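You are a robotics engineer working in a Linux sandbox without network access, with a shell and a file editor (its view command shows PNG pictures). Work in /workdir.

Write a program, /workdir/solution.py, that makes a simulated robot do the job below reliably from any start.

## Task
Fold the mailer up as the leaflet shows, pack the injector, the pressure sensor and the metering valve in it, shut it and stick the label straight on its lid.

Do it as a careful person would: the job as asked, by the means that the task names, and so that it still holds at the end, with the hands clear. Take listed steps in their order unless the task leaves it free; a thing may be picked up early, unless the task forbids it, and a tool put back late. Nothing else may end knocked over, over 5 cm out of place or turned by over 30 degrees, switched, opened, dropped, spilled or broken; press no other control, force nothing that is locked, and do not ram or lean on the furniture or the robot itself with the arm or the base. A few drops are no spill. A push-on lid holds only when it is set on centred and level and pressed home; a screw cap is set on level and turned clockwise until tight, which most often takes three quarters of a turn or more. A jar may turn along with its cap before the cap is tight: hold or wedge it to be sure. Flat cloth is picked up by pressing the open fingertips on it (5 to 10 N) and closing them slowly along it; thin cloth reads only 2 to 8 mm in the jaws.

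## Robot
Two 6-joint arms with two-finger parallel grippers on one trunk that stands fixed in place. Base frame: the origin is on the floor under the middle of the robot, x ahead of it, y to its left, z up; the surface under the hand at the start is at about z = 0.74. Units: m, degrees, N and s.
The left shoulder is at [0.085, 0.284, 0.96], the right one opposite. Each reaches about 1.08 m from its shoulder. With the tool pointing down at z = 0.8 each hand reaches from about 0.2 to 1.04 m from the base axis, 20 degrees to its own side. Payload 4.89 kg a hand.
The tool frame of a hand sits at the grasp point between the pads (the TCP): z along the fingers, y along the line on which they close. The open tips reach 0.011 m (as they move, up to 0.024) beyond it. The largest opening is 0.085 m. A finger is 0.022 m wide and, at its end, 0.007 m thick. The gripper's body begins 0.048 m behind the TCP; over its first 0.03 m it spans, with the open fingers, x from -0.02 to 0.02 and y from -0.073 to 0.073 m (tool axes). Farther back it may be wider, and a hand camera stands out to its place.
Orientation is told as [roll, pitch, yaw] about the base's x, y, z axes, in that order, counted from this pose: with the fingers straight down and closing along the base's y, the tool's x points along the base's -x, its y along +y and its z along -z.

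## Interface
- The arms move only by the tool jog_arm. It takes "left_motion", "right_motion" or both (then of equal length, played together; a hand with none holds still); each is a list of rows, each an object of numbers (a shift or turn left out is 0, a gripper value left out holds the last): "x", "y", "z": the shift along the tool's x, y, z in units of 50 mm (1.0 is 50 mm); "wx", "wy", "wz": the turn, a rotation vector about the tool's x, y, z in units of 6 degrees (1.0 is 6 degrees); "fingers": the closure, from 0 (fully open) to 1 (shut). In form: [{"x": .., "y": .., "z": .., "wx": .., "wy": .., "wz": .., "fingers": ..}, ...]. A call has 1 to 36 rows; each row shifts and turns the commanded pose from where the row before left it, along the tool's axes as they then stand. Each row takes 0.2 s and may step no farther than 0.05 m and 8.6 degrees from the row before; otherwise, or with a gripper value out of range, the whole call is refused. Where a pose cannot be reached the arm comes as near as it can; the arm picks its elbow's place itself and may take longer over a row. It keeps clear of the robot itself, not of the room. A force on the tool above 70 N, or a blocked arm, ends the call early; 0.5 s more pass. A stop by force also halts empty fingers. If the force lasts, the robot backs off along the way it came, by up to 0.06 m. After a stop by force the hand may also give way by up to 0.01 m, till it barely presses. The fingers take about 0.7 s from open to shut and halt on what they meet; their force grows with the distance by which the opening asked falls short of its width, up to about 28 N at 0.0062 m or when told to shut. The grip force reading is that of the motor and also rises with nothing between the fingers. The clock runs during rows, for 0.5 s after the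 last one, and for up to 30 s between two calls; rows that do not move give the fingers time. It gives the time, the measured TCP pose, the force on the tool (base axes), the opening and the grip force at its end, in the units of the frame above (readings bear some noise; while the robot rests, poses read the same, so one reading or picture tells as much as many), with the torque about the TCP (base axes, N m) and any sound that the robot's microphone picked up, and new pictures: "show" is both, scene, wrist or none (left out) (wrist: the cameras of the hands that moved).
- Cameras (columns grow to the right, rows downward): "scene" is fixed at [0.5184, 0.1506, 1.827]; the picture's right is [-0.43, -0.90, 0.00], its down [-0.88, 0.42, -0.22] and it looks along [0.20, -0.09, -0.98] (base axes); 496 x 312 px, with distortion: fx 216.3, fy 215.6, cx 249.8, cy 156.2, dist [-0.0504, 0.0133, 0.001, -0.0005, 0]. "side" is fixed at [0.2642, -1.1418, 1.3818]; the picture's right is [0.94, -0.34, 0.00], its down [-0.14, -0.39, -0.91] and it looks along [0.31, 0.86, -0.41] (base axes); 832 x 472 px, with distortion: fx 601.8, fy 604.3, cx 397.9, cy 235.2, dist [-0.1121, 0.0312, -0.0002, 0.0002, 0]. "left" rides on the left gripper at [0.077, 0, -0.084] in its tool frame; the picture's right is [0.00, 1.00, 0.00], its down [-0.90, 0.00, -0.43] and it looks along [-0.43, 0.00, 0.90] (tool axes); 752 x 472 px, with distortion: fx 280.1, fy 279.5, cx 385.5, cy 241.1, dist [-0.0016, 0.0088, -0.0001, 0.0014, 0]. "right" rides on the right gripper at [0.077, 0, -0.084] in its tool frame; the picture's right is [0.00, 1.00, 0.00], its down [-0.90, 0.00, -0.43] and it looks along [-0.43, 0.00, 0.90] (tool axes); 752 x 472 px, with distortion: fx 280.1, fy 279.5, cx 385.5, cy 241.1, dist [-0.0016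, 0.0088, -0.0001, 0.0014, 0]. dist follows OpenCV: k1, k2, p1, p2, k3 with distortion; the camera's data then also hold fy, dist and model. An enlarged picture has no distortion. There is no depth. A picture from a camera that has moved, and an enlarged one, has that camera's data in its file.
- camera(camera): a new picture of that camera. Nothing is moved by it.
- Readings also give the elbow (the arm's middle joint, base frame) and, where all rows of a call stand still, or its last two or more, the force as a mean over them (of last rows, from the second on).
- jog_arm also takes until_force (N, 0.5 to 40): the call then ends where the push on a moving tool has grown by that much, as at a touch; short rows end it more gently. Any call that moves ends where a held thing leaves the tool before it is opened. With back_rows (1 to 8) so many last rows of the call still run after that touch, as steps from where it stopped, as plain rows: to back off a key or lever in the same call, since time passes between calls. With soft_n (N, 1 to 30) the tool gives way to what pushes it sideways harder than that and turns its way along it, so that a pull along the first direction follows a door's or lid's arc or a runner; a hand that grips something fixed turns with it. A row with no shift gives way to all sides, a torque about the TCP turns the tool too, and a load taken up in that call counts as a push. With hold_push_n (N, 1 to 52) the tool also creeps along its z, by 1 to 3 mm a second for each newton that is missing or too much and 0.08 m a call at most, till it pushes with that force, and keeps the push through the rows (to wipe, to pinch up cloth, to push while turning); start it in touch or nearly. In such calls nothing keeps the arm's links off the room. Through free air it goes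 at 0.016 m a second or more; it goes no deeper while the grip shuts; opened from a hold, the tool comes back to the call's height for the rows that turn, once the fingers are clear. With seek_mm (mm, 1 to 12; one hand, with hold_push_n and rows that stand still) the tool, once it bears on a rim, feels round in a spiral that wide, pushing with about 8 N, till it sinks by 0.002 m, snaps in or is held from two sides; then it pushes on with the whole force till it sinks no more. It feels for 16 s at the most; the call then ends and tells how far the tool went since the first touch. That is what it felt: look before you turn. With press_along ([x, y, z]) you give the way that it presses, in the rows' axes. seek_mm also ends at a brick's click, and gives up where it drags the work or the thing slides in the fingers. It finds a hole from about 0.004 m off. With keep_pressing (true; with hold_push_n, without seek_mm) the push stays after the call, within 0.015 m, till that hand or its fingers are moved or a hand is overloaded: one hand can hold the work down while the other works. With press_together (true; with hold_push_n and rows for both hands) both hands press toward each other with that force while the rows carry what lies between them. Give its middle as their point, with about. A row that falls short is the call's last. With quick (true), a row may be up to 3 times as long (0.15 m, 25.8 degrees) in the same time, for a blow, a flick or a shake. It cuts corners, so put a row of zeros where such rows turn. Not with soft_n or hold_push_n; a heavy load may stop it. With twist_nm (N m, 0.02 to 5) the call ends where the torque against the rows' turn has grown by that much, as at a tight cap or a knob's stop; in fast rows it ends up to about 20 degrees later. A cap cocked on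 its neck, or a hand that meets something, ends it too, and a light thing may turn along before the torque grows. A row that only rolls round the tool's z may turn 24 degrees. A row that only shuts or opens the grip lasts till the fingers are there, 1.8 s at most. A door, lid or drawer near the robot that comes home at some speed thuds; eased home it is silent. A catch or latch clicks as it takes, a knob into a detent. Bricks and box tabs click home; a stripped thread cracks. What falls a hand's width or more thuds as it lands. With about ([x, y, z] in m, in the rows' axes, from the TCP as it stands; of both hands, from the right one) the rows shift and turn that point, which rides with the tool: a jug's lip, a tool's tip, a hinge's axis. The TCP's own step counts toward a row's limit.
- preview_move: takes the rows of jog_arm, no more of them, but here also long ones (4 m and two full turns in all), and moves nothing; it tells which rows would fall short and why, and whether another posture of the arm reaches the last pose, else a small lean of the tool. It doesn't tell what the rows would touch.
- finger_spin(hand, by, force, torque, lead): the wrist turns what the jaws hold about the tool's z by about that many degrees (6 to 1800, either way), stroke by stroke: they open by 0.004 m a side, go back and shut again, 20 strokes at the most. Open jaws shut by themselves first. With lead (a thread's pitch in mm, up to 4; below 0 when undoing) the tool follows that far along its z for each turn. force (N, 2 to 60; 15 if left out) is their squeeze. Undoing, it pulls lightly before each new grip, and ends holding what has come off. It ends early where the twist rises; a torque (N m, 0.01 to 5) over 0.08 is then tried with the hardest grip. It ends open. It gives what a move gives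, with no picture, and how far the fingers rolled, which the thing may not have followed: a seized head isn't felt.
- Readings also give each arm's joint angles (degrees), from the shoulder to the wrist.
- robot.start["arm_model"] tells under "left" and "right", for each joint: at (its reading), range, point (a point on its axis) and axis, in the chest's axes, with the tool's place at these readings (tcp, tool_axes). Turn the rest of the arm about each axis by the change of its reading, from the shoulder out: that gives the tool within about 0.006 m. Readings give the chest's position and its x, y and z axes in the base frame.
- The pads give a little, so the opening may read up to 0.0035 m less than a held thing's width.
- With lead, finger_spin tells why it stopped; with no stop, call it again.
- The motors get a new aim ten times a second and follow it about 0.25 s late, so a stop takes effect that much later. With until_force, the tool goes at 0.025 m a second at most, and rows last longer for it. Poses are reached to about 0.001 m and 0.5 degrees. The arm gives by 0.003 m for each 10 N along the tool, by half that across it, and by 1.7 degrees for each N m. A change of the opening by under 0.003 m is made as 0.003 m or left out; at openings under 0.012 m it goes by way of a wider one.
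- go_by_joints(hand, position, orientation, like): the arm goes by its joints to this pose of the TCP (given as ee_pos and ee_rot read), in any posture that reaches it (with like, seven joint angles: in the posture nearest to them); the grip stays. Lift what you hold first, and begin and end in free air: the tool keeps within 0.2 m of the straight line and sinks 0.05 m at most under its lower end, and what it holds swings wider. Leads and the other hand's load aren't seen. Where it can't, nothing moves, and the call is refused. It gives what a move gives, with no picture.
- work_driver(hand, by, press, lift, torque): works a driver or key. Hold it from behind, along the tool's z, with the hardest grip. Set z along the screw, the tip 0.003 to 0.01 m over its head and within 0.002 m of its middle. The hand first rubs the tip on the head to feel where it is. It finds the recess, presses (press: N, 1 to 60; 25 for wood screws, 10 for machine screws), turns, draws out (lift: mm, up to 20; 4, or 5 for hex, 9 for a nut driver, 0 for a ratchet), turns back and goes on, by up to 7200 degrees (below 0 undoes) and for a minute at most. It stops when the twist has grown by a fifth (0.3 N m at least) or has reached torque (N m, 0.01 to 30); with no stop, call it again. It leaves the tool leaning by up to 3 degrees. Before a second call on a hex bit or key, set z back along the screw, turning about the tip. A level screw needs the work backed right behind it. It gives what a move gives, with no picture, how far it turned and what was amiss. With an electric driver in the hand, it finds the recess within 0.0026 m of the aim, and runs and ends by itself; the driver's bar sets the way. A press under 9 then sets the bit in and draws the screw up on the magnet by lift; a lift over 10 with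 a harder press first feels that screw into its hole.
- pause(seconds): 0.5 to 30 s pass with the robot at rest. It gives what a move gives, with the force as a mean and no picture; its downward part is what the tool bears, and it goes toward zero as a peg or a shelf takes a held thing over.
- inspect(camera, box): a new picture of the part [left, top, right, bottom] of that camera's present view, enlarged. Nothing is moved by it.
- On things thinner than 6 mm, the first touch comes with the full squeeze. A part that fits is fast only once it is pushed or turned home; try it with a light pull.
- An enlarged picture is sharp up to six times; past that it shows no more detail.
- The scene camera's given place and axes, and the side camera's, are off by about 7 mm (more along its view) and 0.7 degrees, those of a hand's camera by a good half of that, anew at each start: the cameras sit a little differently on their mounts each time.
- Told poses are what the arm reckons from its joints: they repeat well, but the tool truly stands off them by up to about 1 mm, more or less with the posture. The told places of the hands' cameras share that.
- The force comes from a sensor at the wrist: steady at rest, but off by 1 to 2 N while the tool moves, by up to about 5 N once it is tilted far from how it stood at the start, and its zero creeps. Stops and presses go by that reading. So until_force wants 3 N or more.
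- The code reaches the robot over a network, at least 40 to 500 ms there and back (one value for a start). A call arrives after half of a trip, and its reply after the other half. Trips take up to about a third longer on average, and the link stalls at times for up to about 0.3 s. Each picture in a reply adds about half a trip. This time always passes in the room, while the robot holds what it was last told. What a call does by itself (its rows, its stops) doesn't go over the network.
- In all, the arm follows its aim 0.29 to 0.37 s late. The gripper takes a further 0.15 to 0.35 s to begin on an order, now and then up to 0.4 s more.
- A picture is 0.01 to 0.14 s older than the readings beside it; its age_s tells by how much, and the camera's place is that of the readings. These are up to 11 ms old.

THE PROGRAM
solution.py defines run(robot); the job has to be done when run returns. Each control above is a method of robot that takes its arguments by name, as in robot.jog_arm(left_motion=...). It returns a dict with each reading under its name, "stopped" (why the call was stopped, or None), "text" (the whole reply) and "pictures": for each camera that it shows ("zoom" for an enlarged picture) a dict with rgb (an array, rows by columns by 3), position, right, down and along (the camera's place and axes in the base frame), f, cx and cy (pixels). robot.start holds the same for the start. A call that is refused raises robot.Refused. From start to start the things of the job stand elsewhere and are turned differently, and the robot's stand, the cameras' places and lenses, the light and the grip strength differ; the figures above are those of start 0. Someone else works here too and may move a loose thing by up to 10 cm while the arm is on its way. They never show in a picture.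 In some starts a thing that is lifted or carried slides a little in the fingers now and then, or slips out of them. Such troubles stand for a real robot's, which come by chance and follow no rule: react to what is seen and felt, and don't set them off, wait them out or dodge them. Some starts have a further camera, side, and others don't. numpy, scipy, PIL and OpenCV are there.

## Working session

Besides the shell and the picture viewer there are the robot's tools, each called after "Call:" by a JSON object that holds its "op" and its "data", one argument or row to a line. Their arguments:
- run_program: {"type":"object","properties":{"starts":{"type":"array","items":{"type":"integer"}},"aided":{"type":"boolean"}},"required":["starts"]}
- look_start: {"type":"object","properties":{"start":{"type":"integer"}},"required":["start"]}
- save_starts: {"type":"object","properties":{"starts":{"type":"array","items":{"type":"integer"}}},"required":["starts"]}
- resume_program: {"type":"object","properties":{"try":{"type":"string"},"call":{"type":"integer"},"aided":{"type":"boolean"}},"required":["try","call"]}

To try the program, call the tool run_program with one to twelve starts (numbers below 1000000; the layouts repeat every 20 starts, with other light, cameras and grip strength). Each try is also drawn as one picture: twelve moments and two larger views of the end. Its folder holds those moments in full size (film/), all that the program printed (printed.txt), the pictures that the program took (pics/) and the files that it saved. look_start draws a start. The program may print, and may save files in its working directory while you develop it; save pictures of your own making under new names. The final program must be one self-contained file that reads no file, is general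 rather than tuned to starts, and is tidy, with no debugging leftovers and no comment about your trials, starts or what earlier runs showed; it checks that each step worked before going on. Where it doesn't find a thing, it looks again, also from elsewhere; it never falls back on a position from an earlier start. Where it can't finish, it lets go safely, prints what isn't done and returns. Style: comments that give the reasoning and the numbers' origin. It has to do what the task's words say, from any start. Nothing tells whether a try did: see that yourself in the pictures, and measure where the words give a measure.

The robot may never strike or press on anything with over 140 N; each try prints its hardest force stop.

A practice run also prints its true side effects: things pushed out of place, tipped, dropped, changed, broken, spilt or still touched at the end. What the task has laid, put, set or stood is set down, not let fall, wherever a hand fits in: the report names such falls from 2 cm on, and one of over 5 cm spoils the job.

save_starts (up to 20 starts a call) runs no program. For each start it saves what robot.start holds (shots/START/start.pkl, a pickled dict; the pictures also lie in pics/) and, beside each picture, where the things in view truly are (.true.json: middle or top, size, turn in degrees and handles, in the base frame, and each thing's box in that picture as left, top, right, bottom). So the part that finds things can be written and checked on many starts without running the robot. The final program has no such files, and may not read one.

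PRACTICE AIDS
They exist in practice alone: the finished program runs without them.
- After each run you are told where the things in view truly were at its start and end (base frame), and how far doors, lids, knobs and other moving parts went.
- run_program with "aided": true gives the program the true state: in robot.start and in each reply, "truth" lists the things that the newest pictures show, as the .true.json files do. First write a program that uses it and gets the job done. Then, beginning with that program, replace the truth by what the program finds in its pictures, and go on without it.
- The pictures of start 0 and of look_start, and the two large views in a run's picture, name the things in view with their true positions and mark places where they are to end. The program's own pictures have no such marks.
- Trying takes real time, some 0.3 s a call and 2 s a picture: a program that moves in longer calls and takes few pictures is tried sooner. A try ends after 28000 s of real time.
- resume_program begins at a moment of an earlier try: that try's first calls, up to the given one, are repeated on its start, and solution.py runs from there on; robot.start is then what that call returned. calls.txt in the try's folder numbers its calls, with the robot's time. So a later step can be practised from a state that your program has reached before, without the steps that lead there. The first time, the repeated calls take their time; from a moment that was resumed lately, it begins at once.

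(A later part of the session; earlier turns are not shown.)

View /workdir/v/layouts.png

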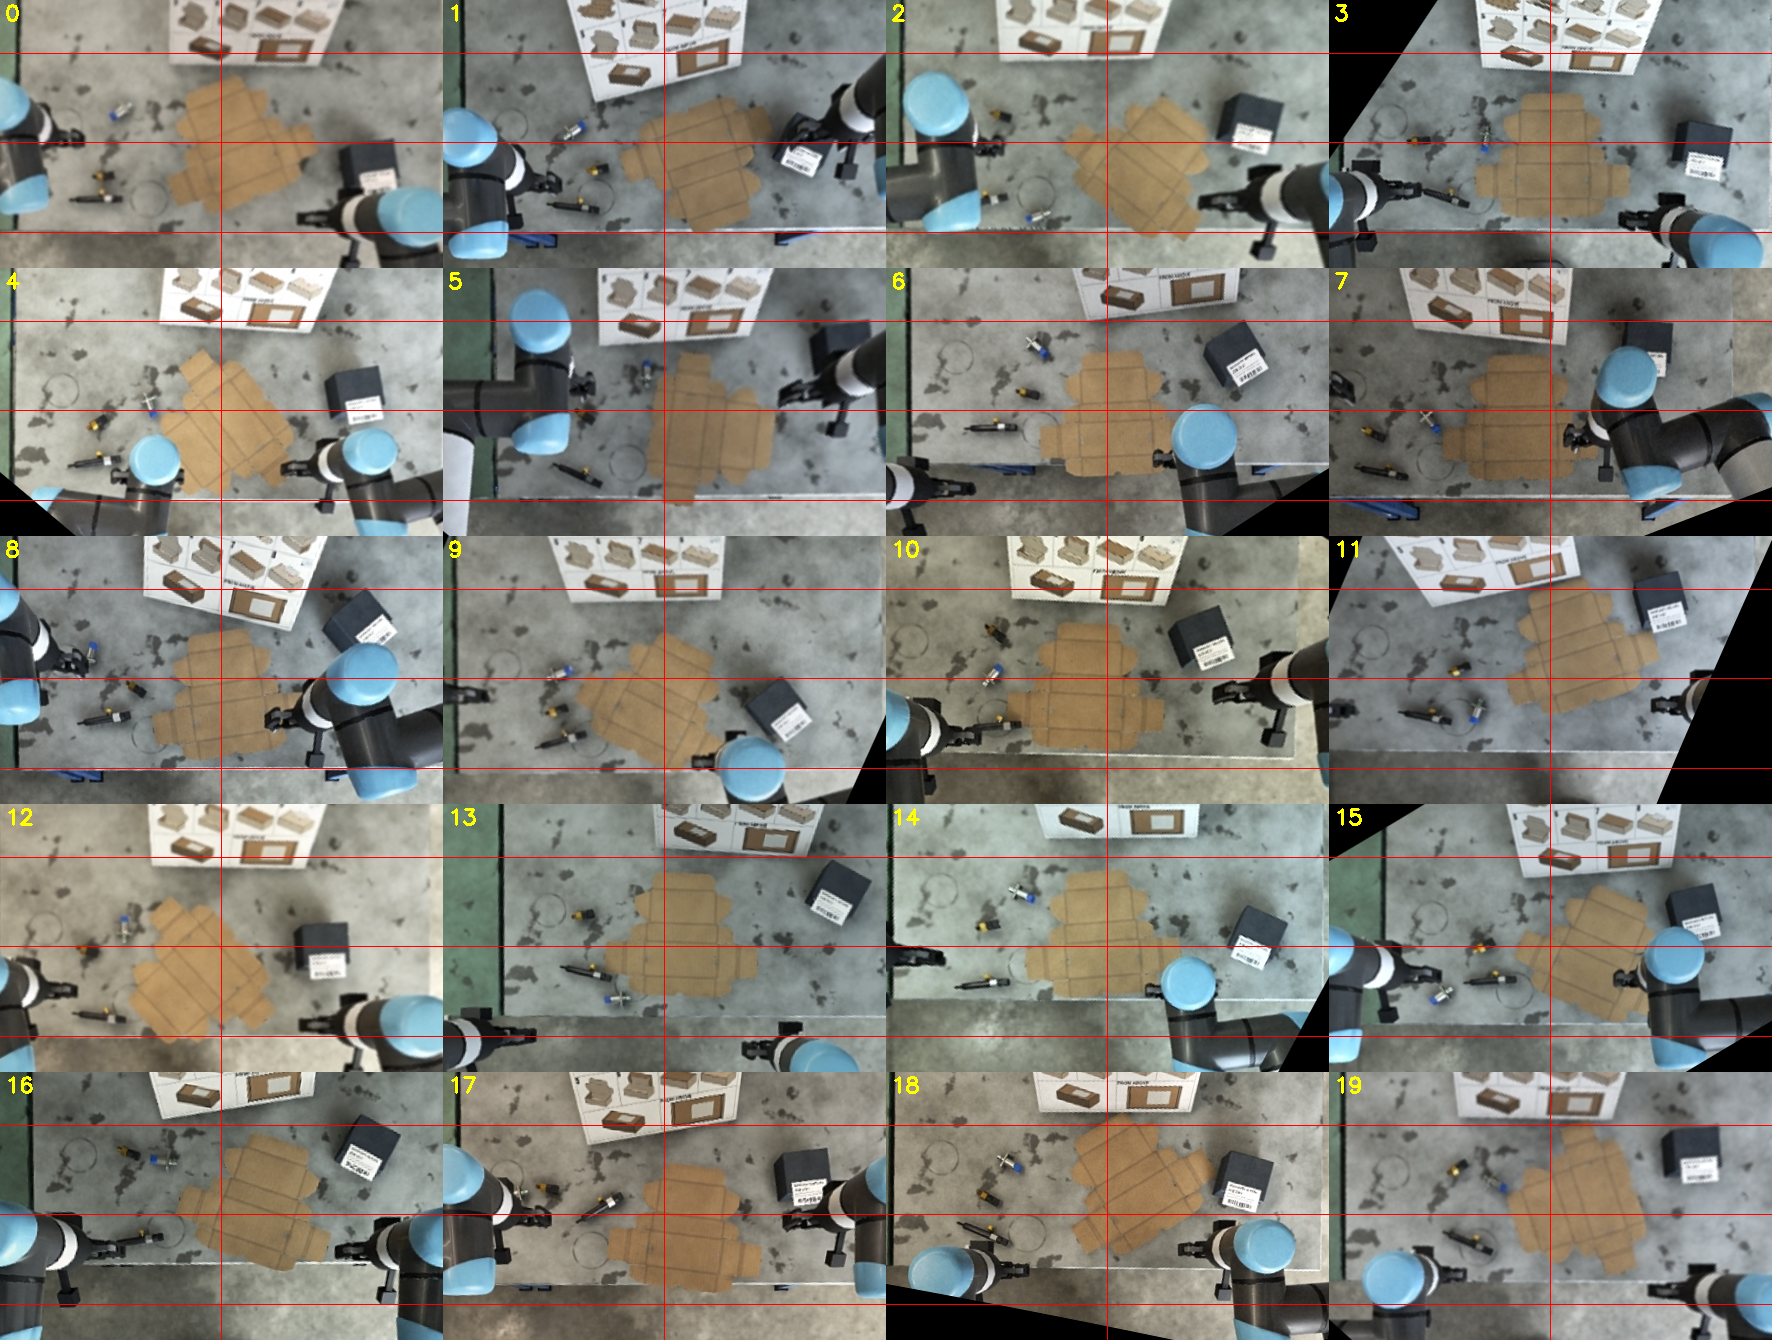

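```bash
cd /workdir && cat sweep.py; cat src/r1.py src/r3.py src/r4.py; cat kin.py; sed -n 1,60p sim.py
```

```text
"""python3 sweep.py trial.py : trial.py defines CASES (list of dicts), N and trial(ns, sim, rng, **case) -> str"""
import sys, io, contextlib, numpy as np, multiprocessing as mp, sim
T={}; exec(open(sys.argv[1]).read(),T)
def one(a):
    i,k=a; ns={'SIM':1}; exec(open('solution.py').read(),ns)
    with contextlib.redirect_stdout(io.StringIO()):
        try: return T['trial'](ns,sim,np.random.default_rng(k),**T['CASES'][i])
        except Exception as e: return 'ERR '+repr(e)[:60]
if __name__=='__main__':
    with mp.Pool() as p:
        R=p.map(one,[(i,k) for i in range(len(T['CASES'])) for k in range(T['N'])],1)
    for i,c in enumerate(T['CASES']): print(c,'|',' | '.join(R[i*T['N']:(i+1)*T['N']]))

def run(robot):
    g = Rig(robot)
    drag(g, truth_frame(g), Frame((0.618, -0.03), -90))
    back_wall(g, truth_frame(g), -15)
    front_wall(g, truth_frame(g))
    save(g, 'walls')
    ears(g, truth_frame(g), 1)
    unhold(g, truth_frame(g), -1)
    hold(g, truth_frame(g), 1, 100)
    ears(g, truth_frame(g), -1)
    save(g, 'ears')

def run(robot):
    if 'SIM' in globals(): robot.preset({'front wall': (136, 54), 'back wall': (136, 59), 'ear': (172, 88)})
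    g = Rig(robot)
    g.note(robot.camera(camera='scene'))
    b = truth_frame(g)
    if 'SIM' in globals(): hold(g, b, -1, 100)
    raise_flap(g, truth_frame(g), 1, EDGE)
    unhold(g, b, -1); dbg(g, 'free', pic=0)
    hold(g, truth_frame(g), 1, 35)
    raise_flap(g, truth_frame(g), -1, EDGE)
    slide(g, 1, V(0.06, 0, 0))
    unhold(g, truth_frame(g), 1); dbg(g, 'slid', pic=0)
    brace(g, truth_frame(g), -1)
    roll(g, truth_frame(g), 1)
    save(g, 'pinch')
EDGE = 0.603
def run(robot):
    if 'SIM' in globals(): robot.preset({'front wall': (130, 54), 'back wall': (146, 66), 'ear': (172, 88), 'outer wall': (104, 50)})
    g = Rig(robot)
    g.note(robot.camera(camera='scene'))
    brace(g, truth_frame(g), -1)
    roll_over(g, truth_frame(g), 1)
    press(g, 'left', 44, keep_pressing=True); dbg(g, 'firm', pic=0)
    latch(g, truth_frame(g), 1)
    press_top(g, truth_frame(g), 1)
    unbrace(g, truth_frame(g), -1)
    pin(g, truth_frame(g), 1)
    roll_over(g, truth_frame(g), -1)
    latch(g, truth_frame(g), -1)
    press_top(g, truth_frame(g), -1)
    unhold(g, truth_frame(g), 1)
    dbg(g, 'end', pic=2)
import pickle, numpy as np, math
from scipy.spatial.transform import Rotation as Rot
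exec(open('/workdir/src/lib.py').read())
M=pickle.load(open('/workdir/shots/0/start.pkl','rb'))['arm_model']
IDX=[0,1,3,4,5,6]
def rm(a,t):
    K=np.array([[0,-a[2],a[1]],[a[2],0,-a[0]],[-a[1],a[0],0]]); return np.eye(3)+math.sin(t)*K+(1-math.cos(t))*K@K
def fk(h,q):
    m=M[h]; R=np.eye(3); t=np.zeros(3); pts=[];ax=[]
    for i,a in zip(IDX,q):
        w=np.array(m['axis'][i]); w/=np.linalg.norm(w); p=np.array(m['point'][i])
        pts.append(R@p+t+[0,0,0.96]); ax.append(R@w)
        Ri=rm(w,math.radians(a-m['at'][i])); t=R@(p-Ri@p)+t; R=R@Ri
    return R@np.array(m['tcp'])+t+[0,0,0.96], R@np.array(m['tool_axes']).T, np.array(pts), np.array(ax)
def ik(h,p,R,q=None,it=60):
    m=M[h]; q=np.array([m['at'][i] for i in IDX]) if q is None else np.array(q,float)
    lo,hi=np.array([m['range'][i] for i in IDX]).T
    for _ in range(it):
        p0,R0,pts,ax=fk(h,q)
        e=np.r_[p-p0,0.3*Rot.from_matrix(R@R0.T).as_rotvec()]
        if np.linalg.norm(e)<2e-4: break
        J=np.vstack([np.cross(ax,p0-pts).T,0.3*ax.T])
        d=np.degrees(np.linalg.solve(J.T@J+1e-4*np.eye(6),J.T@e)); d*=min(1,12/np.abs(d).max())
        q=np.clip(q+d,lo,hi)
    return q,np.linalg.norm(e)
if __name__=='__main__':
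    print(ik('right',V(0.7606,-0.0498,0.9821),from_rpy(0.2,21,0.1)))
    print(fk('right',[13.5,5.1,97.5,102.7,90,13.5])[2])
    for name,R in [('down',DOWN)]+[(f'pitch{p}',from_rpy(0,p,0)) for p in (60,45,30,15,-30,-60,-85)]+[(f'roll{r}',from_rpy(r,0,0)) for r in (30,60,85,-30,-60)]:
        print(name, np.round(R[:,2],2))
        for y in (-0.25,0,0.2):
            s=''
            for x in np.arange(0.5,0.96,0.05):
                q,e=ik('right',V(x,y,0.77),R); s+=f'{q[2]:5.0f}' if e<1e-3 else '    -'
            print('   y',y,s)
"""My own rough model of the blank and two floating grippers, with the robot's call interface."""
import sys, math, time, pickle, numpy as np, mujoco, cv2
from scipy.spatial.transform import Rotation as Rot
import kin
T=2.9; SPRING=0.12; PADMU=0.9
def mirror(p): return [(-a,b) for a,b in p]
EAR=[(100.2,52.3),(141,52.3),(144.5,56),(144.5,83.5),(119,99.5),(100.2,100.5)]
WING=[(91.5,102.5),(103,104),(112,110),(122,121),(135.5,142),(135.5,171),(91.5,187)]
PAN={ # name: parent, pivot(u,v), axis, polygon, crease length
 'front wall':('base',(0,-49.2),(-1,0),[(-100.2,-49.2),(100.2,-49.2),(100.2,-101.8),(-100.2,-101.8)],200),
 'back wall':('base',(0,49.2),(1,0),[(-100.2,49.2),(100.2,49.2),(100.2,101.8),(-100.2,101.8)],200),
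 'lid':('back wall',(0,101.8),(1,0),[(-91.5,101.8),(91.5,101.8),(91.5,196),(-91.5,196)],183),
 'tuck flap':('lid',(0,196),(1,0),[(-87,196),(87,196),(87,222),(81,236),(66,242),(-66,242),(-81,236),(-87,222)],174)}
for s,n in ((1,'right'),(-1,'left')):
    m=(lambda p:p) if s>0 else mirror
    PAN[n+' front ear']=('front wall',(s*100.2,-75),(0,-s),m([(a,-b) for a,b in EAR]),48)
    PAN[n+' back ear']=('back wall',(s*100.2,75),(0,-s),m(EAR),48)
    PAN[n+' lid wing']=('lid',(s*91.5,145),(0,-s),m(WING),85)
    PAN[n+' outer wall']=('base',(s*103.6,0),(0,-s),m([(103.6,-46),(125,-50.7),(156.7,-50.7),(156.7,50.7),(125,50.7),(103.6,46)]),99)
    PAN[n+' wall top']=(n+' outer wall',(s*156.7,0),(0,-s),m([(156.7,-46.7),(163.3,-46.7),(163.3,46.7),(156.7,46.7)]),140)
    PAN[n+' inner wall']=(n+' wall top',(s*163.3,0),(0,-s),m([(163.3,-46.5),(214.3,-43.5),(214.3,43.5),(163.3,46.5)]),140)
BASE=[(-103.6,-49.2),(103.6,-49.2),(103.6,49.2),(-103.6,49.2)]
def f(a): return ' '.join(f'{x:.6g}' for x in np.ravel(a))
def ext(g): 
    y=37-(85.4-g*1000)/2; return (10.5+math.sqrt(57.5**2-y*y)-44)/1000
def build(edge,o,yaw,mu,parts):
    assets=[]
    def body(n):
        if n=='base': piv=(0,0); poly=BASE; head=f'<body name="base" pos="{o[0]} {o[1]} {0.74+T/2000}" euler="0 0 {yaw}"><joint type="free" name="base" armature="0.0002" damping="0.0005"/>'
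        else:
            par,piv,ax,poly,L=PAN[n]; pp=(0,0) if par=='base' else PAN[par][1]
            head=f'<body name="{n}" pos="{(piv[0]-pp[0])/1000} {(piv[1]-pp[1])/1000} 0"><joint name="{n}" axis="{ax[0]} {ax[1]} 0" range="-90 180" solreflimit="0.004 1" stiffness="{1.1*L/200}" damping="{0.012*L/200}" armature="{4e-5}" frictionloss="{0.028*L/200}" solreffriction="0.003 1" solimpfriction="0.99 0.999 0.001"/>'
        assets.append(f'<mesh name="{n}" vertex="{f([[(a-piv[0])/1000,(b-piv[1])/1000,z*T/2000] for a,b in poly for z in (-1,1)])}"/>')
        G='density="165" friction="0.39" rgba="0.75 0.58 0.36 1"'
        if n=='base':
            geo=''.join(f'<geom name="base{i}" type="box" pos="{(a+b)/2000} {(c+d)/2000} 0" size="{(b-a)/2000} {(d-c)/2000} {T/2000}" {G}/>' for i,(a,b,c,d) in enumerate([(-95.1,95.1,-49.2,49.2),(99.1,103.6,-49.2,49.2),(-103.6,-99.1,-49.2,49.2)]))
        else: geo=f'<geom name="{n}" type="mesh" mesh="{n}" {G}/>'
        if 'inner' in n: geo+=f'<geom name="{n} tab" type="box" pos="{0.0524 if "right" in n else -0.0524} 0 0" size="0.0015 0.008 {T/2000}" {G}/>'
        return head+geo+''.join(body(k) for k,v in PAN.items() if v[0]==n)+'</body>'
    box=body('base'); hands=''; eq=''; act=''
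    for h,c in (('left','0.3 0.35 0.6 1'),('right','0.6 0.3 0.3 1')):
        G=f'friction="{mu}" priority="1" contype="{2 if h=="left" else 4}" conaffinity="{5 if h=="left" else 3}" rgba="{c}" mass="0"'
        hands+=f'<body name="{h}_m" mocap="true"/><body name="{h}" gravcomp="1"><freejoint name="{h}"/><inertial pos="0 0 0" mass="2" diaginertia="0.02 0.02 0.02"/>'
        hands+=f'<geom name="{h} palm" type="box" size="0.013 0.03 0.025" pos="0 0 -0.076" {G}/><geom name="{h} base" type="cylinder" size="0.0385 0.024" pos="0 0 -0.124" {G}/><geom name="{h} wrist" type="cylinder" size="0.042 0.065" pos="0 0 -0.212" {G}/>'
        hands+=f'<geom name="{h} camera" type="box" size="0.013 0.013 0.013" pos="0.079 0 -0.095" euler="0 -25 0" {G}/><geom name="{h} stalk" type="box" size="0.02 0.005 0.005" pos="0.052 0 -0.11" euler="0 -30 0" {G}/><geom name="{h} extra" type="box" size="0.012 0.018 0.018" pos="-0.043 0 -0.102" {G}/>'
        for s in (1,-1):
            def prism(n,pts,w):
                assets.append(f'<mesh name="{h}{n}{s}" vertex="{f([[x/1000*(0.7 if n=="knuckle" and z>20 else 1),y/1000,z/1000] for x in (-w,w) for y,z in pts])}"/>'); return f'<geom name="{h} {n}{s}" type="mesh" mesh="{h}{n}{s}" {G}/>'
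            def bar(a,b,r): return [(c[0]+r*math.cos(t),c[1]+r*math.sin(t)) for c in (a,b) for t in np.arange(8)*math.pi/4+0.2]
            I='<inertial pos="0 0 0" mass="0.015" diaginertia="3e-6 3e-6 3e-6"/>'; L='solimplimit="0.95 0.99 0.001" solreflimit="0.005 1" axis="1 0 0"'
            hands+=f'<body pos="0 0 -0.139" euler="0 0 {0 if s>0 else 180}">'
            hands+=f'<body gravcomp="1" name="{h}dr{s}" pos="0 0.0306 0.0549">{I}<joint name="{h}d{s}" range="0 45.84" armature="0.005" damping="0.1" {L}/>'+prism('driver',bar((0,0),(31.5,-4.1),6.5),11)
            hands+=f'<body gravcomp="1" name="{h}co{s}" pos="0 0.0315 -0.0041">{I}<joint name="{h}c{s}" range="-90 0" armature="0.001" {L}/>'+prism('coupler',bar((0,0),(6.1,47.6),5.5),11)+'</body></body>'
            hands+=f'<body gravcomp="1" pos="0 0.0132 0.0609">{I}<joint range="-17 45.84" armature="0.001" stiffness="{SPRING}" springref="150" damping="0.00125" {L}/>'+prism('knuckle',bar((0,0),(37,44),5.5),19.5)
            hands+=f'<body gravcomp="1" name="{h}fo{s}" pos="0 0.055 0.0375">{I}<joint range="-50 50" armature="0.001" pos="0 -0.018 0.0065" {L}/>'+prism('follower',[(-19,45),(-15,45),(-12.5,39),(4.5,7),(5.5,1),(-0.5,-2),(-23.5,5),(-23.5,13)],7.5)
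            hands+=f'<geom name="{h} pad{s}" type="box" size="0.011 0.0034 0.01875" pos="0 -0.0221 0.03227" {G.replace(str(mu),str(PADMU),1).replace('contype="2" conaffinity="5"','contype="10" conaffinity="13"').replace('contype="4" conaffinity="3"','contype="20" conaffinity="19"')}/><site name="{h}tip{s}" pos="0 -0.0255 0.032"/></body></body></body>'
            eq+=f'<connect anchor="0 0 0" body1="{h}fo{s}" body2="{h}co{s}" solimp="0.95 0.99 0.001" solref="0.005 1"/>'
            act+=f'<position name="{h}{s}" joint="{h}d{s}" kp="50" kv="1" forcerange="-2.5 2.5"/>'
        hands+='</body>'
        eq+=f'<joint joint1="{h}d1" joint2="{h}d-1" solimp="0.95 0.99 0.001" solref="0.005 1"/>'
```

```bash
cd /workdir && ls -la . src && cat mk.py s.sh
```

```text
.:
total 140
drwxr-xr-x  8 agent agent  4096 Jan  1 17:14 .
drwxr-xr-x 22 root  root   4096 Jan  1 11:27 ..
-rw-r--r--  1 agent agent   967 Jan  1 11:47 dev.py
-rw-r--r--  1 agent agent  1836 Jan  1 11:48 kin.py
-rw-r--r--  1 agent agent   105 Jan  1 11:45 mk.py
drwxr-xr-x  2 agent agent  4096 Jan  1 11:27 pics
-rw-r--r--  1 agent agent   986 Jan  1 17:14 reach.py
drwxr-xr-x 55 agent agent  4096 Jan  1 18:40 runs
-rwxr-xr-x  1 agent agent   326 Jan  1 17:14 s.sh
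-rw-r--r--  1 agent agent   634 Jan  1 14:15 sheet.py
drwxr-xr-x 22 agent agent  4096 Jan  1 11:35 shots
-rw-r--r--  1 agent agent 18540 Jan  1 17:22 sim.py
-rw-r--r--  1 agent agent 17331 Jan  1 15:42 sim_old.py
-rw-r--r--  1 agent agent 23881 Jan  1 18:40 solution.py
drwxr-xr-x  2 agent agent  4096 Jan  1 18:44 src
drwxr-xr-x  3 agent agent  4096 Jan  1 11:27 start0
-rw-r--r--  1 agent agent   709 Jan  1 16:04 sweep.py
drwxr-xr-x  2 agent agent  4096 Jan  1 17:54 v

src:
total 100
drwxr-xr-x 2 agent agent 4096 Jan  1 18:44 .
drwxr-xr-x 8 agent agent 4096 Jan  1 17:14 ..
-rw-r--r-- 1 agent agent 2720 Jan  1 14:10 box.py
-rw-r--r-- 1 agent agent  840 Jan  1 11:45 e1.py
-rw-r--r-- 1 agent agent 1566 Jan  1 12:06 e2.py
-rw-r--r-- 1 agent agent 1016 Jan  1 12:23 e3.py
-rw-r--r-- 1 agent agent  677 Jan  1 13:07 e4.py
-rw-r--r-- 1 agent agent  722 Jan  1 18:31 label.py
-rw-r--r-- 1 agent agent 4042 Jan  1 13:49 lib.py
-rw-r--r-- 1 agent agent 4132 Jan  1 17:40 lid.py
-rw-r--r-- 1 agent agent 1965 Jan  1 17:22 pack.py
-rw-r--r-- 1 agent agent  338 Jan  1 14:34 r1.py
-rw-r--r-- 1 agent agent  384 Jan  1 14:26 r2.py
-rw-r--r-- 1 agent agent  607 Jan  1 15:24 r3.py
-rw-r--r-- 1 agent agent  645 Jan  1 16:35 r4.py
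-rw-r--r-- 1 agent agent 1410 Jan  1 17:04 r5.py
-rw-r--r-- 1 agent agent  635 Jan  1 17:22 r6.py
-rw-r--r-- 1 agent agent  337 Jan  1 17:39 r7.py
-rw-r--r-- 1 agent agent 2349 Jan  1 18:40 r8.py
-rw-r--r-- 1 agent agent 2349 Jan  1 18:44 r8_label_ok.py
-rw-r--r-- 1 agent agent 4772 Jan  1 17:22 roll.py
-rw-r--r-- 1 agent agent 5138 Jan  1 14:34 walls.py
import sys
open('solution.py','w').write('\n'.join(open(f).read() for f in ['src/lib.py']+sys.argv[1:]))
#!/bin/bash
# usage: s.sh "<src files>" state "kwargs"
python3 mk.py src/box.py src/walls.py src/roll.py src/lid.py $1 && python3 sim.py ${2:--} "${3:-edge=0.603,o=(0.67,-0.03),yaw=-90}" 2>&1 | sed -E 's/(fw|bw|[lr][fb]e|[lr]ow|[lr]wt|[lr]iw)=[0-9]+ //g; s/[LR]pad>([lr]p|base0) [0-9.]+,? ?//g' | grep -v '^ *$' | cut -c1-170
```

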